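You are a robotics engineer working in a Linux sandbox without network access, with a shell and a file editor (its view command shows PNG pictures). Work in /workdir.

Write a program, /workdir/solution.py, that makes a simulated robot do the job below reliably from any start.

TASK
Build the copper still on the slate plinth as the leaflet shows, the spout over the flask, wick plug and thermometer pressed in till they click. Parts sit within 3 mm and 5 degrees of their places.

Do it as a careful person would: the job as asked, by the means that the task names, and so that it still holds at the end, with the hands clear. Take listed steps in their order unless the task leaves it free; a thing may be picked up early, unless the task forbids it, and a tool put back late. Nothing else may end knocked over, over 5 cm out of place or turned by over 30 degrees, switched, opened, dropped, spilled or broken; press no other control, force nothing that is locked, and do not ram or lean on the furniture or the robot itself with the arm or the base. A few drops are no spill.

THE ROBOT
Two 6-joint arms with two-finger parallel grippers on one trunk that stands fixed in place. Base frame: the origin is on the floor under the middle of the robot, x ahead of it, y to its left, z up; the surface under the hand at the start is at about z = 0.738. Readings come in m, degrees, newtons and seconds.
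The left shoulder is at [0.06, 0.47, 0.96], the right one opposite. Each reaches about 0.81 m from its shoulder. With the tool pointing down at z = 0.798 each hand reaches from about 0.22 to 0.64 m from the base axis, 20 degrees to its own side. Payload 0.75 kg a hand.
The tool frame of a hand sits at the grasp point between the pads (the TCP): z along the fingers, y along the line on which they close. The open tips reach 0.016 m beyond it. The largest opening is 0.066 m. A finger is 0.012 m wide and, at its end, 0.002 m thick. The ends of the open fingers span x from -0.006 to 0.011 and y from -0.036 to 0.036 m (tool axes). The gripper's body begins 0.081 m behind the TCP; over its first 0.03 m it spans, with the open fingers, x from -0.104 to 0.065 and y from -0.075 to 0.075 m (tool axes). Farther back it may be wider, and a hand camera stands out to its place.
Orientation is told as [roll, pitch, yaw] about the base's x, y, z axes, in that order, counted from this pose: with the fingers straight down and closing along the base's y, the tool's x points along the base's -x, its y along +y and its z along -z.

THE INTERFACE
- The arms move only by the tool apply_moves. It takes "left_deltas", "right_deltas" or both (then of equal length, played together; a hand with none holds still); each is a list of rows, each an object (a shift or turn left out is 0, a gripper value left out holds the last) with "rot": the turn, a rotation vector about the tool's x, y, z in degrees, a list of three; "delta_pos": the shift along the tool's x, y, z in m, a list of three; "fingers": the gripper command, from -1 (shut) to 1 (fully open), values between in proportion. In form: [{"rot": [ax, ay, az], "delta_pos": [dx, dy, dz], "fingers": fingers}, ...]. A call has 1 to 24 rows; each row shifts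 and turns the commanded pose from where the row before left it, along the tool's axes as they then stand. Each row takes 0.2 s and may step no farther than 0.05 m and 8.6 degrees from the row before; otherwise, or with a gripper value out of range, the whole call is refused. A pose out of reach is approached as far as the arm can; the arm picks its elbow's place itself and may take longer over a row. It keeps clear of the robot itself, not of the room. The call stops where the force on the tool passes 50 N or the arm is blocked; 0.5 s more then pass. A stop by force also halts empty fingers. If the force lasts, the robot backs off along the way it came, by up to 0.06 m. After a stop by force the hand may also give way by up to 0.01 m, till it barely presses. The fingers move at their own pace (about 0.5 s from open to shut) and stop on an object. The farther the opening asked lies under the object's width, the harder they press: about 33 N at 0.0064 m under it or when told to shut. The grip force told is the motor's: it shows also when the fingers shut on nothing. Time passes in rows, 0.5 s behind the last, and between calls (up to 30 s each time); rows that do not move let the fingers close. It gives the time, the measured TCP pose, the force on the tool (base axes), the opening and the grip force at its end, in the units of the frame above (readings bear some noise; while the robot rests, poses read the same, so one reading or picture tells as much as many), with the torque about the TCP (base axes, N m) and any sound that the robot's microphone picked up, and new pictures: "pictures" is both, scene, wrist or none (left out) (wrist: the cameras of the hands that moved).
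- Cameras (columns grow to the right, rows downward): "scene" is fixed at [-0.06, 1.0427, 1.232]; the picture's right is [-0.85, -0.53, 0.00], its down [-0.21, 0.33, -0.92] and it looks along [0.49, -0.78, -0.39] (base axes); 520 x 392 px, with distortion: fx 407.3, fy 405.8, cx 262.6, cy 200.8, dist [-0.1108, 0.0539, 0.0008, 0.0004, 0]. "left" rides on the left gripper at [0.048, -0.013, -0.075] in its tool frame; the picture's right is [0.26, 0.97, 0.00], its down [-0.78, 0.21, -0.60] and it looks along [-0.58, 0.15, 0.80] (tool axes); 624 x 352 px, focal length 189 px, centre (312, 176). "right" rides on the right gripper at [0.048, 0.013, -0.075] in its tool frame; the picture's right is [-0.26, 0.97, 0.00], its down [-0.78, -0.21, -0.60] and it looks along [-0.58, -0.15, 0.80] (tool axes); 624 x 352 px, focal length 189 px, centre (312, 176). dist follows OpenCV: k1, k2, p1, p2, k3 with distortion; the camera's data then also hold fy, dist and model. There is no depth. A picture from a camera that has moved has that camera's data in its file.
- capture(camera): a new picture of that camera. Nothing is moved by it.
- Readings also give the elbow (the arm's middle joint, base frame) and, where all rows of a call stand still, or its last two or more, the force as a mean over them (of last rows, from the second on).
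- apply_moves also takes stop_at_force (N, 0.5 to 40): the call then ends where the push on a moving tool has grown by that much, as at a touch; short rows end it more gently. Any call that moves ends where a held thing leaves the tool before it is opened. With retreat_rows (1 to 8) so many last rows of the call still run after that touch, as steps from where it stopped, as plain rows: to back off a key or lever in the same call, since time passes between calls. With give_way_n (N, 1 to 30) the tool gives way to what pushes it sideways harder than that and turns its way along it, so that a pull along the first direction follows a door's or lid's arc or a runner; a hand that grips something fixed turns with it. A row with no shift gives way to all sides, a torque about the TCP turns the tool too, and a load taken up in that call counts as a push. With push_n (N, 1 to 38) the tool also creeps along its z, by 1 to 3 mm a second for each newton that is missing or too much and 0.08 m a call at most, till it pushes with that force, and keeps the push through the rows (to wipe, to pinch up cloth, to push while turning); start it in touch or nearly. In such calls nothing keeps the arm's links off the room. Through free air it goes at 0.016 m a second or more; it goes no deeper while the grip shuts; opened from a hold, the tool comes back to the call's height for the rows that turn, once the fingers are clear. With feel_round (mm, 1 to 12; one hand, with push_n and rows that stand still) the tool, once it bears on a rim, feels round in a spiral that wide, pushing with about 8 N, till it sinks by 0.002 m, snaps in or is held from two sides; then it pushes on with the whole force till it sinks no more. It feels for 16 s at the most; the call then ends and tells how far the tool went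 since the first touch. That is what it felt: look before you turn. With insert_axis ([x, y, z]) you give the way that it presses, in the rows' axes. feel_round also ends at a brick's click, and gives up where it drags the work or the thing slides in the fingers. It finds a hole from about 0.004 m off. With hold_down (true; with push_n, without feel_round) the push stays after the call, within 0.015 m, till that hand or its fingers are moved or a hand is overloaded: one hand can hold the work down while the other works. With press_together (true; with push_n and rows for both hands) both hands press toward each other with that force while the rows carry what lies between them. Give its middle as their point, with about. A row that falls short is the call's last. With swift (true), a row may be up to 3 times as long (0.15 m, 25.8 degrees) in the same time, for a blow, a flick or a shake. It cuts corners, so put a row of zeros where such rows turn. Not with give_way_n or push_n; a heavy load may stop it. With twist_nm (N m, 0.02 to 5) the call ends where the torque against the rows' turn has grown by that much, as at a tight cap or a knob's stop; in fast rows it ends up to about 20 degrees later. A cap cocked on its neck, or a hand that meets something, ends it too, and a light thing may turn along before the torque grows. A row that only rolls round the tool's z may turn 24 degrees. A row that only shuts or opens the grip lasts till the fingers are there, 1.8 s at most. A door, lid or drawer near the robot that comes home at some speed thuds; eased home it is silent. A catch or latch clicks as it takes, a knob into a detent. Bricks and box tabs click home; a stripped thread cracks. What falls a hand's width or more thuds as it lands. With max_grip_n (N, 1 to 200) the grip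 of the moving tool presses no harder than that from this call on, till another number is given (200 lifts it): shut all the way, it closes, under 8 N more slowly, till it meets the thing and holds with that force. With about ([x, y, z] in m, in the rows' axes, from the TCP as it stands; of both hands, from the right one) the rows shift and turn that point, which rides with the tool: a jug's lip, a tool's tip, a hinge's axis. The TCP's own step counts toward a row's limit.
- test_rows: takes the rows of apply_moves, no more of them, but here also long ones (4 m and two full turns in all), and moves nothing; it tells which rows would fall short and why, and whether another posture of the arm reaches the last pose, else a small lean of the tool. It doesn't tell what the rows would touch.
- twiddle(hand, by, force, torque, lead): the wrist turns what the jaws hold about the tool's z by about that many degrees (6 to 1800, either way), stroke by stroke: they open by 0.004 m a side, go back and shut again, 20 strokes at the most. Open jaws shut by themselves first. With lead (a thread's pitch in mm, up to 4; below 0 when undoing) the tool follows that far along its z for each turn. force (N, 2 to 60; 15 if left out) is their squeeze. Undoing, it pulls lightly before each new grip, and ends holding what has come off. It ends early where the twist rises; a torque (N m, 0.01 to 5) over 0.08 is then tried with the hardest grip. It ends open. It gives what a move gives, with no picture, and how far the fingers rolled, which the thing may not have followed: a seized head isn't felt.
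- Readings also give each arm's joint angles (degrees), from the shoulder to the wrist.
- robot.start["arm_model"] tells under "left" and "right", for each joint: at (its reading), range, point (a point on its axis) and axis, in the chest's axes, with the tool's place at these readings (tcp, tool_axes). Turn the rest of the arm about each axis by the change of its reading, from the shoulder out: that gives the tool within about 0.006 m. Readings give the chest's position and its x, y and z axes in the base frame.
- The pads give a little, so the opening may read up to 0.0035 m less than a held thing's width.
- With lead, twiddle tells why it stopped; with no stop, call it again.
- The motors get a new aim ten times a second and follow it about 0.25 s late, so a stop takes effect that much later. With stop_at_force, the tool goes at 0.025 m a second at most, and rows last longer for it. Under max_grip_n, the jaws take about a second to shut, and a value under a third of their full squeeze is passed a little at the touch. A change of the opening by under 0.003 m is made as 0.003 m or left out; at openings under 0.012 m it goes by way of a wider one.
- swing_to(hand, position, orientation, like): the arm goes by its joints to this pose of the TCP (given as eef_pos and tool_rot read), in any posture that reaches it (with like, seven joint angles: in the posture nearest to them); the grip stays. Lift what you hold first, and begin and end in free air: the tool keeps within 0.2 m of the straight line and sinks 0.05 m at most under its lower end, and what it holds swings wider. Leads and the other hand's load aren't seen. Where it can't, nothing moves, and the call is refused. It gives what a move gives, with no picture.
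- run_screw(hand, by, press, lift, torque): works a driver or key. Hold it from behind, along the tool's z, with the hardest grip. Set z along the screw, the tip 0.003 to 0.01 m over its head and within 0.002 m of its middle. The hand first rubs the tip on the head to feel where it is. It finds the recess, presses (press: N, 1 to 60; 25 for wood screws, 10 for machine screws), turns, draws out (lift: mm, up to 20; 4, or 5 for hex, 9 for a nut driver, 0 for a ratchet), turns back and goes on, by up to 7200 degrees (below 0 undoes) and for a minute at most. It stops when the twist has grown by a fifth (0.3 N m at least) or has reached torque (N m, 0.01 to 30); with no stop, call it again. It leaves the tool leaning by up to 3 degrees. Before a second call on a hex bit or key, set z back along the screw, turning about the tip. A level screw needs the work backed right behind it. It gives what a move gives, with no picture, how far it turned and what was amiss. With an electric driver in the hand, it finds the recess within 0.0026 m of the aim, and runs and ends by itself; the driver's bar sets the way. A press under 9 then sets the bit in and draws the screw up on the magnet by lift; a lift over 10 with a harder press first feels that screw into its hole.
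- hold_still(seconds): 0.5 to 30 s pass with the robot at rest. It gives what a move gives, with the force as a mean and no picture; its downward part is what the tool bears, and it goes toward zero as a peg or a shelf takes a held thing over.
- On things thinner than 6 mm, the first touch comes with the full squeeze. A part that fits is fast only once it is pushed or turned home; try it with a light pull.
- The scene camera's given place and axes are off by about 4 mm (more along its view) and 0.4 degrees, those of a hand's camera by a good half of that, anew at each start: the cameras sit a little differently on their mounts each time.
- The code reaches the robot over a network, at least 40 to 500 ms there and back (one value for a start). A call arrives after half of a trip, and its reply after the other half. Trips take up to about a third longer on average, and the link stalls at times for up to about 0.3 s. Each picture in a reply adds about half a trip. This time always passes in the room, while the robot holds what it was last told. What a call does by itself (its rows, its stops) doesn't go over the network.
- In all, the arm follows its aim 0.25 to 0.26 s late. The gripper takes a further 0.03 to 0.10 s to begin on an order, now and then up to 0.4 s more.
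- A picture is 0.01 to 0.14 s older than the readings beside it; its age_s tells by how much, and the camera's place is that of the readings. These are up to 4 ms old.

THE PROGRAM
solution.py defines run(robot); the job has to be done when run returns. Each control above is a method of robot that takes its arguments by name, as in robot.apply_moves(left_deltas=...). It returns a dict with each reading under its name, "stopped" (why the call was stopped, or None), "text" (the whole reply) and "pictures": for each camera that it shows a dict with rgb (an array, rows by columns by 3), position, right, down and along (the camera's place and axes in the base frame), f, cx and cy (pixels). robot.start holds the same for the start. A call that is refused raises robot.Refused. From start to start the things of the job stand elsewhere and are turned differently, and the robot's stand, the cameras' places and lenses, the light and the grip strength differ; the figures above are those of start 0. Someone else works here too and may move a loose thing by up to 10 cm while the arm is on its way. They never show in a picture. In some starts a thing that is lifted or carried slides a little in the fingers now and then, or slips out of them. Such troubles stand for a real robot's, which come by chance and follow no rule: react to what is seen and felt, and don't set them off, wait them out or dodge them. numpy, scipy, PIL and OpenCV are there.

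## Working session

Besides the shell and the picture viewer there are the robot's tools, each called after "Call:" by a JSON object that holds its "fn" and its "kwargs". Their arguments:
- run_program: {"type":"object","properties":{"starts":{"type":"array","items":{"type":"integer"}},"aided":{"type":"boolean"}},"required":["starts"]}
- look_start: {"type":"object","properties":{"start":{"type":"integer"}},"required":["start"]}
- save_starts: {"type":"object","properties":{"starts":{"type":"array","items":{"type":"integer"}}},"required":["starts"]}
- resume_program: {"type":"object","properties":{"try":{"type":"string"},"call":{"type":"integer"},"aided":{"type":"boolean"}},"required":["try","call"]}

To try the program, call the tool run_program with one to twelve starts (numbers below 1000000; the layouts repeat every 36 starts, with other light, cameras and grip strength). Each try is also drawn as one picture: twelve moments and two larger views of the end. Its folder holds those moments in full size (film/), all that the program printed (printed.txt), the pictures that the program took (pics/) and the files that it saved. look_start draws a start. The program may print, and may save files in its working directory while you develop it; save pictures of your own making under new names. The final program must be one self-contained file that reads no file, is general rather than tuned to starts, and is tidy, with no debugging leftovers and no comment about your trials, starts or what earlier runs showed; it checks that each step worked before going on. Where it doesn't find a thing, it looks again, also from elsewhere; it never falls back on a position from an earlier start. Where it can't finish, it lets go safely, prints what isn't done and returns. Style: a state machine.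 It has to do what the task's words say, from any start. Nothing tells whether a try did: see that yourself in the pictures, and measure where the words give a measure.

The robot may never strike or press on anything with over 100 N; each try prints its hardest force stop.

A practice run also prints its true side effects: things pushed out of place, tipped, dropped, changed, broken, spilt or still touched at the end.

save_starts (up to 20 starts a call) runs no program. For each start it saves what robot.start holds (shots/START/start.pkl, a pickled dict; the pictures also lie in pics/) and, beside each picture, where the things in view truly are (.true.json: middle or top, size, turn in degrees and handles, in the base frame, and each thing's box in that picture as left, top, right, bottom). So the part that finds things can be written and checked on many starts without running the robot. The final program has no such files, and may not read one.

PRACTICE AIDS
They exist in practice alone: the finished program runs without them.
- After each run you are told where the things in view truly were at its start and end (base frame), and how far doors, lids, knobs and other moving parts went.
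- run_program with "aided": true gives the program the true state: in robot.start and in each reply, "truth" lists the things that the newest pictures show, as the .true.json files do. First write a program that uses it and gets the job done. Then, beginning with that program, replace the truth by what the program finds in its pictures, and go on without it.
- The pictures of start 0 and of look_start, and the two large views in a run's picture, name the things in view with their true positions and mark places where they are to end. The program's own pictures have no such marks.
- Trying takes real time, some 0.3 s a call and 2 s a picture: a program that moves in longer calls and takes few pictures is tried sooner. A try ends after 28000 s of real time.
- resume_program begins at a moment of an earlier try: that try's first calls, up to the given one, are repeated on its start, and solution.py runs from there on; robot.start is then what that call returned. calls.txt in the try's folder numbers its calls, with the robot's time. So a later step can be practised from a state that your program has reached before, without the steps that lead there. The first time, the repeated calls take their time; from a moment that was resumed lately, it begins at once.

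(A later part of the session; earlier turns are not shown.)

```bash
cd /workdir && sed -n 1,340p src/j_job.py
```

```text
# ---------------------------------------------------------------- the job

# Where the left hand takes pictures of the table (x, y, lean); the right hand's places are their mirror images.
SURVEY = [(0.26, 0.44, 0), (0.40, 0.42, 0), (0.53, 0.40, 10), (0.53, 0.20, 15), (0.50, 0.03, 28), (0.38, 0.02, 12),
          (0.39, 0.20, 0), (0.27, 0.04, 6), (0.26, 0.17, 0), (0.26, 0.30, 0)]
PLAINEST_FIRST = ["plinth", "boiler", "cooler", "coil", "pillar", "dome", "column", "burner", "holder", "pipe", "sieve",
                  "stove", "flask", "thermometer", "wick"]
ATTEMPTS = 10       # with one part
TROUBLES = 15       # in the whole job


def next_try(misses):
    """The offset (mm) at which a part most likely goes into its seat, after it bore on the rim at the misses."""
    spots = np.stack(np.meshgrid(*[np.linspace(-4, 4, 21)] * 2), -1).reshape(-1, 2)
    chance = np.exp(-0.5 * (spots ** 2).sum(1) / 1.1 ** 2) + 0.01
    for miss in misses:
        chance *= 1 - 0.85 * np.exp(-0.5 * ((spots - miss) ** 2).sum(1) / 0.9 ** 2)
    return spots[np.argmax(np.exp(-0.5 * cdist(spots, spots) ** 2 / 0.9 ** 2) @ chance)]


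class Job:
    """The state machine. Each state is a method that gives the next one."""

    def __init__(self, robot):
        self.world = World(robot)
        self.step = self.leg = self.spin = self.lead = self.home = None
        self.views, self.inspected, self.anchored, self.surveys = [], [], [], 0
        self.eyes, self.touches, self.unsure = [], [], False
        self.attempts, self.troubles, self.fumbles, self.pushes = dict.fromkeys(SHAPES, 0), 0, 0, 0

    def run(self):
        """Goes through the states and tells what is left undone."""
        state, things = self.begin, self.world.things
        while state and self.troubles < 2 * TROUBLES:
            try:
                state = state()
            except (Trouble, ValueError, self.world.robot.Refused) as trouble:
                print("trouble:", trouble)
                state = self.recover
        missing = [step.name for step in STEPS if not (things[step.name].built and things[step.name].known)]
        print("Not in place: " + ", ".join(missing) if missing else "The still is built.")

    @property
    def part(self):
        return self.world.things[self.step.name]

    # Getting about.

    def space(self, arm, *partner_at):
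        world = self.world
        return Space(world, arm, arm.opening, world.bodies(arm.load), arm.load, [world.other(arm).angles, *partner_at])

    def go(self, arm, angles):
        """Takes the arm to the joint angles. Where it is hemmed in, the other arm makes room, or less clearance has to do."""
        other = self.world.other(arm)
        for care in (1.0, 0.3):
            if self.go_to_any(self.space(arm), [angles], care):
                return
            if not other.load and self.go_to_any(self.space(other), [REST], care) and self.go_to_any(self.space(arm), [angles], care):
                return
        raise Trouble(f"the {arm.hand} arm finds no free way")

    def park(self, arm):
        if np.abs(arm.angles - REST).max() > 8:
            self.go(arm, REST)

    def go_to_any(self, space, choices, care=1.0):
        """Takes the arm to the first of the joint angles to which there is a way; False if there is none."""
        for q in islice(choices, 12):
            route = space.route(q, care)
            if route is not None:
                space.arm.travel(route)
                return True
        return False

    def watch(self, space, point, slant, others):
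        """Takes the arm to where its camera shows the point; False if there is no such place."""
        screens = [b for b in space.bodies if b.shape.distance(apply(inv(b.T), point[None]), 1.0)[0] > 0.035]

        def shows(eye):
            aside = unit(np.cross(UP, point - eye)) * 0.015
            return (not hidden(eye, point + np.array([-aside, 0 * aside, aside]), screens).any() and
                    (cdist(np.linspace(eye, point, 20)[:17], space.partner[:, :3]) - space.partner[:, 3]).min() > 0.004)

        return self.go_to_any(space, (q for q, eye in islice(viewpoints(space, point, slant, others), 150) if shows(eye)))

    # The states that find things.

    def begin(self):
        """Measures the cameras' mounts and takes the arms to rest."""
        for arm in self.world.arms:
            arm.grip(WIDEST)
            measured = self.world.measure_mount(arm)
            self.park(arm)
            if not measured:
                self.world.measure_mount(arm)
        return self.survey

    def survey(self):
        """Takes pictures from all over the table; after a search in vain, with the hands turned another way."""
        world, swivel = self.world, (15, 80, -50)[self.surveys % 3]
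        self.views, self.inspected, self.surveys, self.unsure = [], [], self.surveys + 1, False
        for arm, side in zip(world.arms, (1, -1)):
            self.park(world.other(arm))
            arm.grip(WIDEST)
            for x, y, lean in SURVEY:
                spot, space = np.array([x, side * y, world.floor + 0.225]), self.space(arm)
                away = heading(spot - arm.shoulder)
                T = pose(spot, rot(2, away) @ rot(1, 180 - lean) @ rot(2, away + side * swivel))
                choices = arm.solve_near(np.array([shifted(T, rise * UP) for rise in (0, 0.06, 0.12)]), REST)
                if self.go_to_any(space, (q for q in choices if np.isfinite(q).all() and space.gaps(q[None]).min() >= FAR)):
                    self.views.append(world.picture(arm))
            self.park(arm)
        return self.calibrate

    def calibrate(self):
        """Ties each arm to the plinth, which tells how far it is off its readings."""
        world = self.world
        for arm in world.arms[::-1] * 2:
            views = [view for view in self.views if view.arm is arm]
            if arm not in self.anchored:
                arm.hue = table_hue(views, world.floor)
            for view in views:
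                judge_colours(view, world.floor)
            if arm not in self.anchored and anchor(world, views):
                self.anchored.append(arm)
        return self.review if len(self.anchored) == 2 else self.survey if self.surveys < 6 else self.finish

    def review(self):
        """Forgets the things that the pictures don't show where they were, unless they are built in."""
        doubted = self.world.review(self.views)
        built = [thing for thing in self.world.things.values() if thing.built and thing.known and thing not in doubted]
        for thing in doubted:
            thing.known = thing.built and any(np.linalg.norm((other.T - thing.T)[:2, 3]) < 0.006 and
                                              (ORDER[other.name] > ORDER[thing.name] or thing.shape.radius < 0.035)
                                              for other in built)
        return self.search

    def homes(self, thing):
        """The poses that a thing has when it sits in another, each with that other."""
        things = self.world.things
        homes = [(seat_pose(self.world, step), things[step.base]) for step in STEPS
                 if step.name == thing.name and self.attempts[step.name]]
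        if thing.name == "pipe":
            homes.append((things["holder"].T @ PIPE_IN_HOLDER, things["holder"]))
        return [(T, base) for T, base in homes if base.known]

    def was_inspected(self, body):
        return any(np.linalg.norm(body.middle - spot) < 0.025 for spot in self.inspected)

    def locate(self, finder, thing):
        """Takes in where the thing is, if the views show that for sure; else gives the finds worth a closer look."""
        world, leads = self.world, []
        for T, base in self.homes(thing):
            body = thing.body.at(T)
            views = nearest(self.views, body)
            found = world.stray(body, views, T) or body
            if support(found, views, world.bodies(thing)) > (0.33 if found is body else 0.4):
                world.put(thing, found.T, scatter(1, 0.7), base)
                return []
            leads.append(Find(1.0, body, 0.2))
        rests, finds = resting_poses(thing.name), []
        for ways in (rests,) if thing.shape.radius < 0.025 else (rests[:1], rests[1:] * (self.surveys > 1 or thing.moved)):
            finds = sorted(finds + finder.finds(thing, ways, 3 + 3 * self.surveys), key=lambda find: -find.merit)
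            for find in finds:
                close = self.was_inspected(find.body)
                if close:
                    find.body, find.support = orient(world, find.body, ways or rests[:1], nearest(self.views, find.body))
                rivals = [other.merit for other in finds if np.linalg.norm(other.body.middle - find.body.middle) > 0.02]
                plain = upright(find.body.T) and thing.name != "wick" and find.merit > 1.3 * max(rivals, default=0)
                sharp = find.support > 0.41 and (find.contrast > 0.08 or thing.name == "flask")
                if (close or plain) and (sharp or find.merit > (0.175 if close else 0.215)):
                    world.put(thing, find.body.T, scatter(3, 0.1, 0.2, 3) if upright(find.body.T) else scatter(2, 3, 0.7, 6))
                    thing.built = False
                    return []
        return [find for find in leads + finds if find.merit > 0.07 and not self.was_inspected(find.body)]

    def search(self):
        """Looks in the pictures for all things whose place is not known."""
        world, leads = self.world, []
        missing = [world.things[name] for name in PLAINEST_FIRST if not world.things[name].known]
        finder = Finder(world, self.views)
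        for thing in missing:
            leads += self.locate(finder, thing)
        if any(thing.known for thing in missing):
            world.review(self.views)
            return self.search
        world.ground = Ground(finder)
        if leads and len(self.inspected) < 5:
            self.lead = max(leads, key=lambda find: find.merit * find.body.shape.radius ** 0.3).body
            return self.inspect
        self.views = []
        return self.choose

    def inspect(self):
        """Takes close pictures of a place where a thing may be."""
        world, spot, eyes = self.world, self.lead.middle, []
        arm = min(world.arms, key=lambda each: np.linalg.norm(each.shoulder - spot))
        self.inspected.append(spot)
        self.park(world.other(arm))
        space = self.space(arm)
        space.floor += max(thing.shape.high[2] for thing in world.things.values() if not thing.known)
        while len(eyes) < 3 and self.watch(space, spot, 62, eyes):
            self.views.append(world.look(arm)[0])
            judge_colours(self.views[-1], world.floor)
            eyes.append(arm.camera.T[:3, 3])
        return self.search

    # The states that build.

    def choose(self):
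        """Picks the next step of the leaflet and plans the next move for it."""
        world, things = self.world, self.world.things
        self.leg, self.eyes = None, []
        self.step = next((step for step in STEPS if not (things[step.name].built and things[step.name].known)), None)
        if self.step is None or self.attempts[self.step.name] >= ATTEMPTS or self.troubles >= TROUBLES:
            return self.finish
        if self.unsure or not (self.part.known and things["plinth"].known):
            return self.survey if self.surveys < 4 else self.finish
        self.fumbles = 0
        for arm in world.arms:
            arm.snapped = False
        aside, height, lean = self.misplacement()
        if self.step.clicks and aside < 3.2 and height < min(self.step.depth + 1.5, 11) and lean < 16 and self.pushes < 3:
            return self.push_home
        self.leg = self.preparation() or plan(world, self.step)
        self.step, self.surveys = self.leg.step, 0
        self.attempts[self.step.name] += 1
        return self.approach

    def preparation(self):
        """A move that has to come before the step: the empty plinth comes nearer, or a part goes out of the way."""
        world, plinth = self.world, self.world.things["plinth"]
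        if self.attempts["plinth"] < ATTEMPTS and not any(thing.known and thing.parent is plinth for thing in world.things.values()):
            leg = plan_tow(world, world.table.T @ self.home if plinth.moved else plinth.T)
            if leg:
                return leg
        for later in in_the_way(world, self.step):
            if self.attempts[later.name] < 3:
                with suppress(Trouble):
                    return plan(world, later, aside=True)
        return None

    def see_part(self, arm, slack=None):
        """Looks at the part, which may have moved within the slack."""
        if not self.world.look(arm, {self.part: slack})[1].get(self.part):
            raise Trouble(f"the {self.part.name} is not where it was")

    def misplacement(self):
        """How far the part is off its seat: aside and in height (mm), and by lean or turn (degrees)."""
        T, seat = self.part.T, seat_pose(self.world, self.step)
        off = (T - seat)[:3, 3] / MM
        return math.hypot(*off[:2]), abs(off[2]), max(angle_between(T[:3, k], seat[:3, k]) for k in (2, 0)[:1 + self.step.keyed])

    def approach(self):
        """Goes over the part and sees that it is still there."""
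        world, part, arm = self.world, self.part, self.leg.arm
        self.park(world.other(arm))
        arm.grip(open_for(self.step))
        planned, self.eyes = part.body.middle, [arm]
        self.go(arm, arm.reach(shifted(part.T @ self.leg.grip, pick_rise(self.step, part.T) * UP), self.leg.pick))
        self.see_part(arm, scatter(8, 1, 0.3, 10))
        if np.linalg.norm(part.body.middle - planned) > 0.008:
            return self.choose
        return self.tow if part.name == "plinth" else self.poise

    def shut(self):
        arm = self.leg.arm
        arm.grip(0.0)
        if not -5.5 < arm.opening / MM - self.step.width < 2.5:
            raise Trouble(f"the fingers missed the {self.step.name}")

    def tow(self):
        """Takes the plinth by a ring and slides it nearer."""
        world, step, plinth, arm = self.world, self.step, self.part, self.leg.arm
        arm.line(shifted(plinth.T @ self.leg.grip, 0.008 * UP))
        self.see_part(arm)
        arm.settle(shifted(plinth.T @ self.leg.grip, 0.004 * UP), pad_point(step), 1.0)
        arm.sink(pad_point(step), 0.012)
        arm.relax()
        self.shut()
        self.home, plinth.moved = self.home if plinth.moved else plinth.local, True
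        start, end, lag = arm.T, self.target() @ inv(plinth.T) @ arm.T, np.zeros(3)
        for share in (0.25, 0.5, 0.75, 0.95, 1.0):
            hold, goal = inv(arm.T) @ plinth.T, blend(start, end, share)
            arm.line(shifted(goal, lag), pace=0.15, learn=False)
            lag = np.clip(lag + (goal - arm.T)[:3, 3] * [1, 1, 0], -0.022, 0.022)
            T = arm.T @ hold
            world.put(plinth, pose(np.r_[T[:2, 3], world.floor], rot(2, heading(T[:3, 0]))), scatter(3, 0.02, 0.1, 2.5))
            self.see_part(arm, scatter(8, 0, 0, 6))
        arm.relax()
        arm.grip(open_for(step))
        world.loosen(plinth, scatter(1, 0, 0, 1))
        arm.line(shifted(arm.T, 0.04 * UP), pace=0.3)
        self.see_part(arm, scatter(8, 0, 0, 6))
        return self.choose

    def poise(self):
        """Holds the open fingers just over the part, till it is seen to stay under them."""
        step, part, arm = self.step, self.part, self.leg.arm
        near = (pick_rise(step, part.T) - 0.016) * UP
        arm.line(shifted(part.T @ self.leg.grip, near))
        self.see_part(arm, scatter(8, 0, 0, 5))
        for _ in range(4):
            before = part.body.middle
            arm.settle(shifted(part.T @ self.leg.grip, near), pad_point(step), 0.8, 2.0, 1.2)
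            self.see_part(arm, scatter(8, 0, 0, 5))
            if np.linalg.norm(part.body.middle - before) < MM:
                break
        return self.grasp

    def grasp(self):
        """Brings the open fingers down round the part and shuts them; if they land on it, begins anew."""
        world, step, part, arm = self.world, self.step, self.part, self.leg.arm
        pad, goal, part.moved = pad_point(step), part.T @ self.leg.grip, True
        arm.line(shifted(goal, 0.002 * UP), pace=0.3)
        if (arm.T - goal)[2, 3] > 0.005 and all(arm.sink(pad, (arm.T - goal)[2, 3] - 0.004) for _ in range(2)):
            arm.line(shifted(goal, pick_rise(step, part.T) * UP), pace=0.3)
            world.loosen(part, scatter(3, 0, 0, 5))
            return self.choose
        arm.settle(goal, pad, 1.0, 0.9, 1.0, tries=8)
        self.shut()
        self.pushes = 0
        world.take(arm, part)
        if not step.endwise:
            world.square(arm, pad)
        return self.lift

    def lift(self):
        """Lifts the part and sees how it sits in the fingers."""
        arm, rise = self.leg.arm, seat_rise if self.misplacement()[0] < 10 else pick_rise
        arm.line(shifted(arm.T, rise(self.step, self.part.T) * UP))
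        self.world.look(arm)
        return self.heave if self.part.shape.radius > 0.045 and lever(arm.angles) > 0.53 and self.stalls() else self.carry

    def stalls(self):
        """Tries whether the shoulder is too weak to lift the arm as it stands."""
        arm, start = self.leg.arm, self.leg.arm.angles
```

```bash
cd /workdir && sed -n 340,660p src/j_job.py; cat ed.py; cat build.py
```

```text
        arm, start = self.leg.arm, self.leg.arm.angles
        return self.go_to_any(self.space(arm), [start - [0, 2.9, 0, 0, 0, 0]]) and arm.angles[1] > start[1] - 1.4

    def heave(self):
        """Raises a big part on the stretched arm, with the hand tucked in as far as the shoulder needs it."""
        arm, start, space = self.leg.arm, self.leg.arm.angles, self.space(self.leg.arm)
        tucked = np.r_[start[:2], 22, start[3], math.copysign(100, start[4]), start[5]]
        self.go(arm, tucked)
        if self.stalls():
            folds = (tucked + [waist, 0, elbow, 0, 18 * (start[4] > 0), 0] for elbow in (20, 12, 0) for waist in (0, 12, -12, 24, -24))
            self.go_to_any(space, (q for q in folds if space.gaps(np.linspace(tucked, q, 25)).min() > 0.012), 0.3)
        self.go(arm, arm.angles - [0, 35, 0, 0, 0, 0])
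        self.world.look(arm)
        return self.carry

    def target(self):
        leg = self.leg
        return leg.onto.T @ leg.goal if leg and not leg.final else seat_pose(self.world, self.step)

    def goal(self, gap=0.0, aside=(0, 0)):
        """The tool's pose that holds the part so many mm over and beside its target."""
        return shifted(self.target() @ self.spin @ inv(self.part.local), np.r_[aside, gap] * MM)

    def carry(self):
        """Takes the part over its target."""
        world, step, leg, arm = self.world, self.step, self.leg, self.leg.arm
        rise = (pick_rise if leg.onto is world.table else seat_rise)(step, self.target())
        self.spin, leg.place = plan_carry(world, step, arm, self.target(), rise)
        self.go(arm, arm.reach(self.goal(rise / MM), leg.place))
        world.look(arm)
        return self.set_down if leg.onto is world.table else self.align

    def feet(self):
        """The points of the held part that have to meet its seat, in the tool frame."""
        return apply(self.part.local, PIPE_FEET if self.step.name == "pipe" else np.zeros((1, 3)))

    def foot(self):
        return self.feet().mean(0)

    def offset(self):
        """Where the feet of the held part are, from their goal (mm); the highest one tells the height."""
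        offsets = (apply(self.leg.arm.T, self.feet()) - apply(self.goal(), self.feet())) / MM
        return np.r_[offsets.mean(0)[:2], offsets[:, 2].max()]

    def look_with_all(self, touched=False):
        """Looks with each camera that is on the work. What the part is to go on has to be there, but may give way to a touch."""
        world, onto, feet = self.world, self.leg.onto, apply(self.leg.arm.T, self.feet())
        root = world.things["plinth"] if self.leg.final else onto
        for thing in world.things.values():
            if touched and thing.built and abs(flat(feet - thing.T[:3, 3])).min() < 0.01:
                world.loosen(thing, scatter(0.5, 0.1))
        seen = [world.look(eye, {root: scatter(6, 0, 0, 5)})[1] for eye in self.eyes]
        told = [each.get(thing) for each in seen for thing in [onto] + [root] * touched]
        if False in told and True not in told:
            raise Trouble(f"the {onto.name} is not where it was")

    def post_helper(self):
        """Takes the other hand to where its camera sees the farthest foot over its seat, from a new side."""
        world, arm = self.world, self.leg.arm
        helper, rim = world.other(arm), apply(self.goal(self.step.depth + 3), self.feet()[-1])
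        if self.watch(self.space(helper, self.leg.place), rim, 25, [self.eyes[-1].camera.T[:3, 3]]):
            self.eyes = [arm, helper]
            world.look(helper)

    def align(self):
        """Brings the part down close to its seat, with both cameras on it."""
        step, arm = self.step, self.leg.arm
        self.eyes, self.touches = [arm], []
        self.world.other(arm).grip(WIDEST)
        self.post_helper()
        for gap in [step.depth + step.over + 9] + [step.depth + 9] * (step.over > 10):
            arm.line(self.goal(gap), pace=0.3)
            arm.settle(self.goal(gap), self.foot(), 1.2, 2.5)
            self.look_with_all()
        if len(self.feet()) > 1:
            self.post_helper()
        return self.insert

    def hover(self, gap, level, aside, across, **options):
        """Holds the part at that gap so that the shoulder alone will take it to aside at that level (all mm)."""
        arm = self.leg.arm
        slope = arm.slope(self.foot())
        arm.settle(self.goal(gap, aside + slope * (gap - level)), self.foot(), across, 1.6,
                   0.35 if self.step.name == "pipe" else 0.8, slope, **options)

    def sink_to(self, gap):
        return self.leg.arm.sink(self.foot(), (self.offset()[2] - gap) * MM)

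    def insert(self):
        """Lines the part up just over its seat and takes it past the rim."""
        step, arm = self.step, self.leg.arm
        aside = next_try(self.touches)
        arm.line(self.goal(step.depth + 7, aside + 7 * arm.slope(self.foot())), pace=0.2)
        arm.follow([arm.angles + [0, 0.3, 0, 0, 0, 0]], pace=0.2)
        self.look_with_all()
        self.hover(step.depth + 4, step.depth, aside, 0.45)
        bears = self.sink_to(-5 if step.clicks else step.depth - 3)
        trail = (arm.trail - apply(self.goal(), self.foot())) / MM
        self.touches.append(trail[np.argmax(trail[:, 2] < max(step.depth, trail[-1, 2]) + 0.8), :2])
        if bears and step.clicks:
            return self.press
        return self.lower if self.offset()[2] < step.depth - 3 else self.retry

    def retry(self):
        """The part bore on the rim: lifts it for a try a little to the side."""
        step = self.step
        self.leg.arm.line(self.goal(max(self.offset()[2], step.depth) + 9), pace=0.3)
        if len(self.touches) > 9:
            raise Trouble(f"the {step.name} does not go in")
        self.look_with_all(touched=True)
        if len(self.touches) % 3 == 0:
            self.post_helper()
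        return self.insert

    def lower(self):
        """Lowers the part in its seat, using its play to keep the whole build true to the leaflet."""
        world, step, arm = self.world, self.step, self.leg.arm

        def aside():
            off = (drawn_place(world, step) - self.target())[:2, 3] / MM * self.leg.final
            off -= step.settling * unit((arm.T[:3, 3] - arm.shoulder)[:2])
            return off * min(1.0, 1.1 / (np.linalg.norm(off) + 1e-9))

        while self.offset()[2] > 7:
            gap = self.offset()[2]
            arm.line(self.goal(max(gap - 9, 3.5), aside()), pace=0.15, learn=False)
            if self.offset()[2] > gap - 1.5 and self.sink_to(gap - 3):
                return self.retry
        self.look_with_all(touched=True)
        if self.offset()[2] > 8.5:
            return self.retry
        arm.settle(self.goal(1.3, aside()), self.foot(), 0.35, 1.0, 0.7, tries=9, learn=False)
        self.sink_to(2.2)
        return self.release if self.offset()[2] < min(0.55 * step.depth, 5) else self.retry

    def snapped(self):
        return self.step.clicks and any(arm.snapped for arm in self.world.arms)

    def bear_down(self, arm, point, anchor):
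        """Presses harder and harder at a point (in the tool frame), under the anchor pose; tells the force before each push."""
        for _ in range(24):
            if max(arm.bearing(), np.linalg.norm(arm.wrench[:3]) - 2) > 40 or np.linalg.norm((arm.T - anchor)[:2, 3]) > 0.007:
                break
            yield arm.bearing()
            arm.push(2.0 if arm.load else 3.5, apply(arm.T, point), anchor)

    def press(self):
        """Presses the held plug into its hole, no harder than the grip on it bears and only while it stays upright."""
        world, step, arm = self.world, self.step, self.leg.arm
        anchor = self.goal(step.depth, next_try(self.touches[:-1]))
        for force in self.bear_down(arm, self.foot(), anchor):
            gap = self.offset()[2]
            keels = gap < step.caught and np.linalg.norm((arm.T - anchor)[:2, 3]) > 0.12 * step.band * MM
            if self.snapped() or keels or gap < 0 or force > step.bears[int(gap < step.caught)]:
                break
        if self.snapped():
            return self.release
        felt = self.offset()[2]
        world.loosen(self.part, sliding(arm, 1.0, 0.5, 0.2, 1.5))
        self.look_with_all(touched=True)
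        if (felt + self.offset()[2]) / 2 < step.caught + 0.4:
            return self.release
        arm.relax()
        return self.retry

    def push_home(self):
        """Presses a plug from above with the finger tips, which draw it upright, till it has clicked and sits flat."""
        world, step, part = self.world, self.step, self.part
        self.attempts[step.name] += 1
        self.pushes += 1
        arm, q = plan_push(world, step)
        R = forward(arm.shoulder, q)[:3, :3]
        tip = FINGER_TIP[0] + (FINGER_TIP[1] - FINGER_TIP[0]) * ramp(R[2, 0], 0.12, -0.12)

        def over(gap, drawn=0.4):
            head = apply(part.T, step.head * MM * UP)
            return pose(head + drawn * (seat_pose(world, step)[:3, 3] - head) * [1, 1, 0] + gap * MM * UP - R @ tip, R)

        self.eyes = [arm]
        self.park(world.other(arm))
        self.go(arm, arm.reach(over(25), q))
        self.see_part(arm)
        arm.grip(PUSHING_OPENING)
        arm.line(over(12), pace=0.3)
        arm.settle(over(11), tip, 0.7, 2.0, 1.5)
        arm.line(over(3), pace=0.2)
        arm.settle(over(2.5), tip, 0.8, 1.5, 1.5, learn=False)
        arm.sink(tip, 0.012)
        after = 0
        for force in self.bear_down(arm, tip, over(0, 1.0)):
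            after += self.snapped()
            if after > 3 and force > 22:
                break
        arm.relax()
        arm.line(over(25), pace=0.3)
        arm.grip(open_for(step))
        if self.snapped():
            world.put(part, seat_pose(world, step), scatter(0.2, 0.4), world.things[step.base])
        world.loosen(part, scatter(0.2, 0.2, 2.5))
        return self.check

    def set_down(self):
        """Puts the part on the table, to grip it anew."""
        arm = self.leg.arm
        arm.line(self.goal(7), pace=0.3)
        self.hover(4.5, 0, np.zeros(2), 2.0)
        if not self.sink_to(-8):
            raise Trouble(f"nothing bears the {self.step.name}")
        self.eyes = [arm]
        return self.release

    def release(self):
        """Lets go and draws the fingers up."""
        world, step, part, arm = self.world, self.step, self.part, self.leg.arm
        arm.relax()
        arm.grip(open_for(step))
        world.leave(arm, self.leg.onto)
        world.loosen(part, scatter(0.6, 1.5, 2.0, 0.5))
        if part.parent is world.table:
            world.lay(part)
        if self.leg.final:
            seat = seat_pose(world, step)
            square = pose(seat[:3, 3], turn_between(part.T[:3, 2], seat[:3, 2]) @ part.T[:3, :3])
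            world.tie(part, part.parent, square, seat[:3, 3], scatter(0.2, 0.4, 2.5, 100) if step.clicks else scatter(1.2, 0.1, 0.2, 100))
        arm.line(shifted(arm.T, pick_rise(step, part.T) * UP), pace=0.3)
        return self.check

    def see_spout(self, view):
        """Makes sure which way the cooler's spout points; from elsewhere, if the view doesn't show it."""
        arm, eyes = view.arm, []
        while not find_spout(self.world, view) and len(eyes) < 3:
            eyes.append(view.camera[:3, 3])
            self.watch(self.space(arm), apply(self.part.T, SPOUT.middle), 68, eyes)
            view, _ = self.world.look(arm)

    def check(self):
        """Sees that the part sits as it should."""
        world, step, part = self.world, self.step, self.part
        looks = [world.look(eye) for eye in self.eyes]
        moved = world.stray(part.body, [view for view, _ in looks], self.target())
        if moved:
            world.put(part, moved.T, scatter(2.5, 1.5), part.parent)
            looks = [world.look(eye) for eye in self.eyes]
            if part.parent is world.table:
                world.lay(part)
        if not any(seen.get(part) for _, seen in looks) and not self.snapped():
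            raise Trouble(f"the {part.name} has not stayed where it was put")
        if step.name == "cooler" and self.leg.final:
            self.see_spout(looks[0][0])
        aside, height, lean = self.misplacement()
        part_off, seat_off = (np.linalg.norm((T - drawn_place(world, step))[:2, 3]) / MM for T in (part.T, seat_pose(world, step)))
        true_enough = part_off < max(2.2, seat_off + 0.3) or self.attempts[step.name] >= 3
        part.built = self.snapped() if step.clicks else max(aside, height) < 2.8 and lean < 3.5 and true_enough
        pushes = 3 if lean > 3.5 else step.name == "wick"       # the wick can click in askew by too little to be seen
        return self.push_home if self.snapped() and self.pushes < pushes else self.choose

    # The states after a mishap, and the last one.

    def recover(self):
        """Frees the hands, to look where things are now."""
        world = self.world
        self.troubles, self.fumbles, self.unsure = self.troubles + 1, self.fumbles + 1, True
        for arm in world.arms:
            if arm.holds() and self.fumbles < 4 and not self.is_down():
                return self.put_aside
        for arm in self.eyes:
            with suppress(Trouble):
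                self.let_go(arm)
        if self.eyes and self.snapped():
            world.put(self.part, seat_pose(world, self.step), scatter(0.3, 0.5), world.things[self.step.base])
            self.part.built = True
        elif self.eyes:
            self.part.known = self.part.built
        self.leg, self.eyes = None, []
        return self.survey if self.troubles < TROUBLES and self.surveys < 3 else self.finish

    def is_down(self):
        """Whether the held part is in its seat or on the table, where it can be let go."""
        aside, height, _ = self.misplacement()
        return self.snapped() or self.part.body.bottom < self.world.floor + 0.006 or aside < 5 and height < min(self.step.depth - 2, 10)

    def let_go(self, arm):
        """Opens the fingers, with whatever they hold let down on what is under it, and draws them up."""
        if arm.load:
            self.world.leave(arm, self.world.table)
            with suppress(Trouble):
                arm.relax()
                if arm.opening > 2 * MM and not self.is_down():
                    arm.sink(np.zeros(3), self.part.body.bottom - self.world.floor)
        arm.grip(max(arm.opening, open_for(self.step)))
        if self.space(arm).gaps(arm.angles[None]).min() < 0.02:
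            arm.line(shifted(arm.T, pick_rise(self.step, self.part.T) * UP), pace=0.3)

    def put_aside(self):
        """Chooses a free spot for the held part, to begin with it afresh."""
        world, step, leg = self.world, self.step, self.leg
        self.eyes = [leg.arm]
        with suppress(Trouble):
            self.park(world.other(leg.arm))
        for rest, onto in rests(world, STEPS[ORDER[step.name]]):
            if leg.final or np.linalg.norm(rest - self.target()) > 0.02:
                with suppress(Trouble):
                    plan_carry(world, step, leg.arm, rest, pick_rise(step, rest))
                    leg.goal, leg.onto = inv(onto.T) @ rest, onto
                    aside, height, _ = self.misplacement()
                    return self.lift if aside < 10 and height < step.depth + step.over else self.carry
        raise Trouble(f"there is no free spot for the {step.name}")

    def finish(self):
        """Takes the hands clear."""
        for arm in self.world.arms * 2:
            with suppress(Trouble):
                self.park(arm)
        return None


def run(robot):
    Job(robot).run()
def sub(f,a,b):
    f=f if '/' in f else [g for g in __import__('glob').glob('/workdir/src/*.py') if g.split('/')[-1].startswith(f)][0]
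    s=open(f).read(); assert s.count(a)==1,(f,a,s.count(a)); open(f,'w').write(s.replace(a,b))
def between(f,a,b,new):
    f=f if '/' in f else [g for g in __import__('glob').glob('/workdir/src/*.py') if g.split('/')[-1].startswith(f)][0]
    s=open(f).read(); assert s.count(a)==1,(f,a,s.count(a)); i=s.index(a); j=s.index(b,i+1) if b else len(s); open(f,'w').write(s[:i]+new+s[j:])
import sys,glob
src=''.join(open(f).read() for f in sorted(glob.glob('/workdir/src/[a-z]_*.py')))
if sys.argv[1]!='final':
    src+=open('/workdir/exp/truth.py').read()+open('/workdir/exp/devrun.py').read().replace('#DEVOPTS','\n'.join(sys.argv[2:]))
open('/workdir/solution.py','w').write(src)
```

```bash
cd /workdir && sed -n 1,80p src/h_plan.py; cat exp/devrun.py; cat ds.sh sec.sh
```

```text
# ---------------------------------------------------------------- keeping clear

PLATFORM = np.array([(-1.0, -1.0, 0.0), (0.175, 1.0, 0.84)])
SHOULDER_RADIUS = 0.095
FAR = 0.03
PUSHING_OPENING = 0.011
DRAG_RADIUS = 0.088     # the mean distance of the plinth's friction from its middle


class Space:
    """What one arm, with its fingers so far open, has to keep clear of."""

    def __init__(self, world, arm, opening, bodies, load=None, partner_at=()):
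        self.arm, self.bodies, self.floor, self.ground = arm, bodies, world.floor, world.ground
        self.points = np.vstack(both_fingers(FINGER_POINTS, opening))
        if load:
            points = load.shape.points
            self.points = np.vstack([self.points, apply(inv(arm.T) @ load.T, points[::1 + len(points) // 90])])
        partner, self.partner = world.other(arm), np.zeros((0, 4))
        fingers = np.vstack(both_fingers(np.array([(3, 4, 4), (0, 10, -22), (0, 15, -55)]) * MM, partner.opening))
        for q in partner_at:
            self.partner = np.vstack([self.partner, np.column_stack(partner.body_balls(q)),
                                      np.c_[apply(forward(partner.shoulder, q), fingers), [0.016, 0.022, 0.03] * 2]])

    def gaps(self, q):
        """For each row of joint angles the distance to each obstacle, up to FAR."""
        T = forward(self.arm.shoulder, q)
        middles, radii = self.arm.body_balls(q)
        points = np.concatenate([self.points @ np.swapaxes(T[:, :3, :3], 1, 2) + T[:, None, :3, 3], middles], 1)
        radii = np.r_[np.zeros(len(self.points)), radii + 4 * MM] * np.ones((len(q), 1))
        as_read = points + (forward(SHOULDER[self.arm.hand], q - self.arm.bias) - T)[:, None, :3, 3]    # where the robot takes them to be
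        columns = [points[..., 2] - self.floor - radii, box_distance(points, *PLATFORM) - radii,
                   box_distance(as_read, *PLATFORM) - radii - 6 * MM,
                   (np.linalg.norm(points - self.arm.shoulder, axis=2) - radii)[:, :-4] - SHOULDER_RADIUS]
        spots, radii = points.reshape(-1, 3), radii.ravel()
        if self.ground:
            columns.append(self.ground.distance(spots) - radii)
        if len(self.partner):
            columns.append((cdist(spots, self.partner[:, :3]) - self.partner[:, 3]).min(1) - radii - 0.012)
        spans = cdist(spots, np.reshape([body.middle for body in self.bodies], (-1, 3))) - radii[:, None]
        for body, span in zip(self.bodies, spans.T):
            gap = np.full(len(spots), FAR)
            k = np.flatnonzero(span < body.shape.radius + FAR)
            gap[k] = body.shape.distance(apply(inv(body.T), spots[k]), radii[k] + FAR) - radii[k]
            columns.append(gap)
        return np.minimum(np.stack([c.reshape(len(q), -1).min(1) for c in columns], 1), FAR)

    def route(self, goal, care=1.0):
        """Joint angles to pass, in straight joint moves, from where the arm stands to the goal, if there is a way.

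        The clearance that is kept goes with care."""
        arm, ends = self.arm, np.array([self.arm.angles, goal])
        poses, end_gaps = forward(arm.shoulder, ends), self.gaps(ends)
        nodes = list(ends)
        for q, T in zip(ends, poses):
            back = unit((arm.shoulder - T[:3, 3]) * [1, 1, 0])
            moves = [(4, 0), (8, 0), (13, 0), (19, 0), (26, 0), (5, 5), (10, 5), (17, 8), (25, 10), (3, 12), (12, 16)]
            nodes += list(arm.solve_near(np.array([shifted(T, (a * UP + b * back) / 100) for a, b in moves]), q))
            for wrist in (ends[0, 3:], ends[1, 3:], (0, 45, ends[0, 5]), (0, 45, ends[1, 5])):
                nodes += [np.r_[q[0], -25, 105, wrist], np.r_[q[0], -20, 70, wrist]]
        nodes = np.array([q for q in nodes if np.isfinite(q).all()])

        def clear(qs):
            T = forward(arm.shoulder, qs)
            away = cdist(T[:, :3, 3], poses[:, :3, 3]) + 0.001 * np.abs(qs[:, None, 3:] - ends[:, 3:]).max(2)
            need = np.minimum((np.minimum(0.7 * end_gaps, end_gaps - MM) + 0.15 * care * away[..., None]).min(1), 0.022 * care)
            return (self.gaps(qs) >= need).all(1)

        nodes = nodes[np.r_[True, True, clear(nodes[2:])]]
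        spans = np.abs(nodes[:, None] - nodes) * [1.0, 1.0, 0.7, 0.35, 0.35, 0.25]
        costs, tested = np.linalg.norm(spans, axis=2) + 8.0, set()
        costs += 60.0 * (nodes[:, None, 4] * nodes[:, 4] < 0) * (1 + 2 * (np.minimum(
            *np.meshgrid(*[forward(arm.shoulder, nodes)[:, 2, 3]] * 2)) < self.floor + 0.25))
        while True:
            lengths, before = dijkstra(costs, indices=1, return_predecessors=True)
            if not np.isfinite(lengths[0]):
                return None
            path = [0]


# ======================= development wrapper
import pickle, time, os, json, traceback
np.set_printoptions(precision=1, suppress=True, linewidth=170)
DEV=dict(aided=True, resume=None, stop=None)
#DEVOPTS
import builtins
_OUT=[]
def print(*a,**k):
    if not _OUT: _OUT.append(open('dev.txt','w',buffering=1))
    builtins.print(*a,file=_OUT[0],**k)
    if str(a[0]).startswith(('Not in','The still','Traceback')): builtins.print(*[str(x)[-400:] for x in a])

def overlay(view, bodies, k=2):
    im=cv2.resize((255*(view.rgb[:,:,::-1]/255.)**.75).astype(np.uint8),None,fx=k,fy=k,interpolation=cv2.INTER_CUBIC)
    for b in bodies:
        e=Edges(view,b,[o for o in bodies if o is not b]); s=e.support(view)
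        for (x,y),q in zip((e.uv+.5)*k-.5,s): cv2.circle(im,(int(round(x)),int(round(y))),0,(255,255,0) if q>.4 else (255,0,255),-1)
    return im[::-1,::-1].copy()

class Logged:
    def __init__(s, robot):
        s.r=robot; s.start=robot.start; s.Refused=robot.Refused; s.log=[]; s.n=0; s.truth={}; s.fresh={}; s.pic=None; s.t=0; s.centres={}
        s.see(robot.start)
    def see(s,r):
        if r.get('truth'):
            s.fresh=true_poses(r['truth']); s.truth.update(s.fresh); s.raw=r['truth']; s.centres.update({NAME[t['name']]:t['centre'] for t in s.raw if t['name'] in NAME})
    def __getattr__(s, name):
        if name.startswith('__'): raise AttributeError(name)
        def f(**k):
            try: r=getattr(s.r,name)(**k)
            except s.Refused as e: print('  REFUSED',name,str(e)[:300]); raise
            s.n+=1; s.t=r.get('time_s',s.t)
            if k.get('pictures'): s.see(r); s.pic=r['pictures']['left' if 'left_deltas' in k else 'right']
            if r.get('stopped') or 'out of reach' in r['text']: print('  STOPPED',s.n,r.get('stopped'),[l for l in r['text'].split('\n') if 'reach' in l])
            snd=[l for l in r['text'].split('\n') if 'sound' in l.lower() or 'heard' in l.lower() or 'click' in l.lower() or 'thud' in l.lower()]
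            if snd: print('  SOUND',s.n,snd)
            s.log.append((s.n,name,k,{a:b for a,b in r.items() if a!='pictures'})); return r
        return f

LOOKS=[]; NOTES=[]
_fit=fit
def fit(view,body,*a,**k):
    m=_fit(view,body,*a,**k)
    if len(NOTES)<60: NOTES.append((body.name,None if m is None else (round(float(m.support),2),m.count,round(m.surprise))))
    return m
_look=World.look
def look(self,arm,slack=None):
    NOTES.clear(); t0=time.process_time(); view,seen=_look(self,arm,slack); R=self.robot; t1=time.process_time()
    LOOKS.append(dict(n=R.n,hand=arm.hand,pic=R.pic,camera=view.camera,clear=(view.clear>0),bodies={b.name:b.T for b in self.bodies()},truth=dict(R.fresh),raw=getattr(R,'raw',None),state=STATE[0],q=[a.q for a in self.arms],opening=[a.opening for a in self.arms],tools=[a.T for a in self.arms],mounts=[a.camera.local for a in self.arms],floor=self.table.T[2,3],step=JOB[0].step and JOB[0].step.name))
    l=LOOKS.pop(); l['clear']=cv2.imencode('.png',l['clear'].astype(np.uint8))[1]; l['pic']=dict(l['pic'],rgb=cv2.imencode('.png',l['pic']['rgb'])[1]); os.makedirs('looks',exist_ok=True); pickle.dump(l,open(f'looks/{R.n:04d}.pkl','wb'))
    j=JOB[0]; focus=[j.step.name,j.step.base] if j.step else []
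    o=' '.join(f'{n[:4]}{m}' for n,m in NOTES if n in focus or (m and m[0]<.3 and m[1]>50))
    if j.step and j.step.name in R.fresh:
        ref='plinth' if STATE[0] in('approach','poise','grasp','lift','heave') else j.step.base
        if ref in R.truth:
            e=(j.part.T[:3,3]-self.things[ref].T[:3,3])-(R.truth[j.step.name][:3,3]-R.truth[ref][:3,3]); o+=f' | err vs {ref[:4]} {e*1e3}'
        o+=f" tilt {angle_between(j.part.T[:3,2],UP):.1f}/{[t['tilt'] for t in R.raw if NAME.get(t['name'])==j.step.name]}"
    print(f'   look {R.n} {arm.hand[0]} {t1-t0:.1f}s',o.replace(', ',','))
    return view,seen
World.look=look
_settle=Arm.settle
def settle(self,goal,point,*a,**k):
    n=self.robot.n; r=_settle(self,goal,point,*a,**k); m=self.miss(goal,apply(self.T,point)); print(f'   settle {self.robot.n-n}x',m[:3]*1e3,np.degrees(m[3:])); return r
Arm.settle=settle
_line=Arm.line
def line(self,goal,pace=.5,learn=True):
    _line(self,goal,pace,learn)
    if not learn: m=self.miss(goal,self.T[:3,3]); print(f'   line {self.robot.n} at',JOB[0].offset() if self.load else np.r_[m[:3]*1e3,np.degrees(m[3:])],f'behind {-m[2]*1e3:.1f}','F',self.wrench[:3])
Arm.line=line
_push=Arm.push
def push(self,force,point,anchor):
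    r=_push(self,force,point,anchor); print(f'   push {self.robot.n} at',JOB[0].offset() if self.load else (self.T[:3,3]-anchor[:3,3])*1e3,f'F {self.bearing():.1f} {self.wrench[2]}'); return r
Arm.push=push
OFF=lambda a: JOB[0].offset() if a.load else (apply(a.T,[.0036,0,.016])-apply(JOB[0].part.T,[0,0,JOB[0].step.head*MM]))/MM
_sink=Arm.sink; _command=Arm.command; TRACE=[]
def command(self,aims,pace=1.):
    r=_command(self,aims,pace)
    if TRACE: TRACE.append('%.1f,%.1f,%.1f(o%.2f F%.1f)'%(*OFF(self),self.aim[1]-self.q[1]-self.lead[0,1],self.bearing()))
    return r
Arm.command=command
def sink(self,point,drop):
    TRACE.append('%.1f,%.1f,%.1f(F%.1f)'%(*OFF(self),self.bearing()))
    try: r=_sink(self,point,drop); print(f'   sink {self.robot.n} {r}',*TRACE); return r
    finally: TRACE.clear()
Arm.sink=sink
_travel=Arm.travel
def travel(self,route):
    _travel(self,route); print(f'   travel {self.hand[0]} {len(route)} ->',np.round(self.angles),'off',self.angles-route[-1])
Arm.travel=travel
_stray=World.stray
def stray(self,thing,views,seat):
    r=_stray(self,thing,views,seat)
    if r is not None: print('   stray',thing.name,(r.T[:3,3]-thing.T[:3,3])*1e3,round(angle_between(r.T[:3,2],thing.T[:3,2])))
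    if STATE[0]!='check': return r
    R=self.robot; st=JOB[0].step
    if st.name in R.fresh and st.base in R.truth and (not JOB[0].leg or JOB[0].leg.final): print('   true seat',st.name[:4],[t['tilt'] for t in R.raw if NAME.get(t['name'])==st.name],(R.truth[st.name][:3,3]-R.truth[st.base][:3,3])@R.truth['plinth'][:3,:3]*1e3-st.seat[:3,3]*1e3,'pl',(apply(inv(R.truth['plinth']),R.truth[st.name][:3,3])-(inv(self.things['plinth'].T)@drawn_place(self,st))[:3,3])*1e3,'est',(thing.T[:3,3]-drawn_place(self,st)[:3,3])@R.truth['plinth'][:3,:3]*1e3)
    return r
World.stray=stray
STATE=['']; JOB=[None]; GROUND=[None,None]

_picture=World.picture
def picture(self,arm):
    v=_picture(self,arm); R=self.robot; v.n=R.n
    if STATE[0]=='survey':
        os.makedirs('sv',exist_ok=True); pickle.dump(dict(n=R.n,hand=arm.hand,q=[a.q for a in self.arms],opening=[a.opening for a in self.arms],pic=dict(R.pic,rgb=cv2.imencode('.png',R.pic['rgb'])[1]),truth=getattr(R,'raw',None)),open(f'sv/{R.n:04d}.pkl','wb'))
    return v
World.picture=picture
def star(W,b):
    R=W.robot
    if b.name not in R.centres or 'plinth' not in R.truth: return ''
    d=np.linalg.norm(apply(W.things['plinth'].T@inv(R.truth['plinth']),R.centres[b.name])-b.middle)
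    return f'*{d*1e3:.0f}mm' if d<.03 else ''
def told(W,f): return f'{f.contrast*100:.0f},{f.support*100:.0f}@{f.body.middle[0]*100:.0f},{f.body.middle[1]*100:.0f}t{angle_between(f.body.T[:3,2],UP):.0f}'+star(W,f.body)
FINDS=[]
_finds=Finder.finds
def finds(self,thing,rests,count):
    r=_finds(self,thing,rests,count); FINDS.extend(r); return r
Finder.finds=finds
_locate=Job.locate
def locate(self,finder,thing):
    FINDS.clear(); t0=time.process_time(); r=_locate(self,finder,thing)
    print('   find',thing.name,'YES' if thing.known else 'no',star(self.world,thing.body) if thing.known else '',*[told(self.world,f) for f in FINDS],f'{time.process_time()-t0:.0f}s'); return r
Job.locate=locate
_review=World.review
def review(self,views):
    r=_review(self,views); print('   review',len(views),[t.name for t in r]); return r
World.review=review
def verdict(job,R,robot):
    raw={}
    for _,_,_,r in R.log:
        for t in r.get('truth') or []: raw[t['name']]=t
    for c in('scene','left','right'):
        for t in robot.capture(camera=c).get('truth') or []: raw[t['name']]=t
    P=true_poses(raw.values()); raw={NAME[n]:t for n,t in raw.items() if n in NAME}; W=job.world; o=[]
    if 'plinth' not in P: return
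    for st in STEPS:
        if st.name not in P: continue
        d=((inv(P['plinth'])@P[st.name])-(inv(W.things['plinth'].T)@drawn_place(W,st)))[:3,3]*1e3; t=raw[st.name]
        yaw=wrap(t['yaw']-raw['plinth']['yaw'])*st.keyed
        if np.linalg.norm(d)>2.2 or t['tilt']>2 or abs(yaw)>1: o.append(f"{st.name} {math.hypot(*d[:2]):.1f} z{d[2]:.1f} t{t['tilt']} y{yaw:.0f};")
    print('VERDICT',*o); builtins.print('VERDICT',*o)
def run(robot):
    R=Logged(robot)
    import sys,types; m=types.ModuleType(__name__); m.__dict__.update(globals()); sys.modules[__name__]=m
    if DEV['resume']:
        job,name,R.truth,g=pickle.load(open(DEV['resume'],'rb')); job.world.robot=R; job.world.ground=g and pickle.load(open(os.path.join(os.path.dirname(DEV['resume']),os.path.basename(g)),'rb'))
        for n,t in job.world.things.items(): t.shape=SHAPES[n]
        for a in job.world.arms: a.robot=R; a.rounding=getattr(a,'rounding',np.eye(4)); a.adrift|=DEV.get('resync',False); a.held=getattr(a,'held',a.opening)
        for s in [job.step]+([job.leg.step] if job.leg else []):
            if s and s.name in ORDER: s.__dict__.update({k:getattr(STEPS[ORDER[s.name]],k) for k in('bears','caught','depth','head')})
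        R.n=int(DEV['resume'].split('ck_')[1].split('_')[0]); exec(DEV.get('patch','')); name=DEV.get('state',name)
    else: job=Job(R); name='begin'
    JOB[0]=job
    os.makedirs('ck',exist_ok=True); t0=time.time()
    try:
        state=getattr(job,name)
        while state:
            name=state.__name__.replace('aided_',''); STATE[0]=name
            print(f"{name} {job.step.name if job.step else ''} call {R.n} t={R.t:.0f} real={time.time()-t0:.0f}"+(f' {job.leg.arm.hand} onto={job.leg.onto.name} risk={job.step.risk:.0f} cost={job.leg.cost:.1f} q={np.round(job.leg.pick)}' if name=='approach' else ''))
            job.world.robot=None
            for a in job.world.arms: a.robot=None
            for t in job.world.things.values(): t.shape=None
            views,job.views,lead,job.lead,ground,job.world.ground=job.views,[],job.lead,None,job.world.ground,None
            if ground is not GROUND[0]: GROUND[:]=[ground,os.path.abspath(f'ck/ground_{R.n}.pkl')]; pickle.dump(ground,open(GROUND[1],'wb'))
            try: pickle.dump((job,name,R.truth,GROUND[1]),open(f'ck/ck_{R.n}_{name}.pkl','wb'))
            except Exception as e: print('no ck',e)
            job.views,job.lead,job.world.ground=views,lead,ground
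            for n,t in job.world.things.items(): t.shape=SHAPES[n]
            job.world.robot=R
            for a in job.world.arms: a.robot=R
            if DEV['stop'] and job.step and (job.step.name,name)==tuple(DEV['stop']): break
            try: state=state()
            except Trouble as t: print('TROUBLE',R.n,name,t); state=job.recover
            except (ValueError,R.Refused): print(traceback.format_exc()); state=job.recover
            if job.troubles>=2*TROUBLES: break
        missing=[s.name for s in STEPS if not (job.world.things[s.name].built and job.world.things[s.name].known)]
        print("Not in place: " + ", ".join(missing) if missing else "The still is built.")
        verdict(job,R,robot)
    except Exception: print(traceback.format_exc())
    finally:
        pickle.dump(R.log,open('log.pkl','wb'))
#!/bin/bash
# short view of dev logs
for r in "$@"; do echo "== $r"; python - $r <<'PY'
import sys,re
o=[]
for l in open(f'/workdir/runs/{sys.argv[1]}/dev.txt'):
    w=l.split()
    if not w: continue
    if w[0]=='approach': o.append(f"\n{w[1][:4]}@{w[3]}{w[6][0].upper()}{'' if w[7] not in('onto=table','onto=holder') else '>'+w[7][5]}{'s' if w[8]!='risk=0' else ''}c{float(w[9][5:]):.0f}")
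    elif w[0] in('survey','inspect','retry','push_home','put_aside'): o.append(w[0][:4]+'@'+w[w.index('call')+1])
    elif w[0] in('TROUBLE','REFUSED','Not','The','Traceback','VERDICT'): o.append('<'+l.strip()[:170 if w[0]=='VERDICT' else 70]+'>')
    elif w[0]=='SOUND': o.append(w[3].strip("']")+w[1])
    elif w[0]=='stray': o.append(re.sub(' +',' ',l.strip()))
    elif w[0]=='find' and w[2]=='no': o+=['no-'+w[1][:4]]*(w[1]!='holder' and 'no-'+w[1][:4] not in o[-6:])
    elif w[0]=='find' and '*' not in w[3] and w[1]!='holder': o.append('?'+w[1][:4])
    elif w[0]=='true':
        v=[[float(x) for x in g.split()] for g in re.findall(r'\[([^\]]*)\]',l)]; h=lambda a:(a[0]**2+a[1]**2)**.5
        o.append(f"t{v[0][0]:.0f} s{h(v[1]):.1f}{'' if abs(v[1][2])<1.1 else f'z{v[1][2]:.0f}'} p{h(v[2]):.1f} e{h(v[3]):.1f}")
print(re.sub(r' t0 s[01]\.\d p[01]\.\d e[01]\.\d','',' '.join(o).replace(' \n',' | ')))
PY
done
#!/bin/bash
# sec.sh RUN from to : dev log between two calls
awk -v a=$2 -v b=$3 '/^[a-z_]+ .*call [0-9]+/{for(i=1;i<=NF;i++) if($i=="call") n=$(i+1)} n>=a&&n<=b' /workdir/runs/$1/dev.txt | sed -E 's/ +/ /g; s/ t=[0-9]+ real=[0-9]+//' | cut -c1-${4:-170}
```

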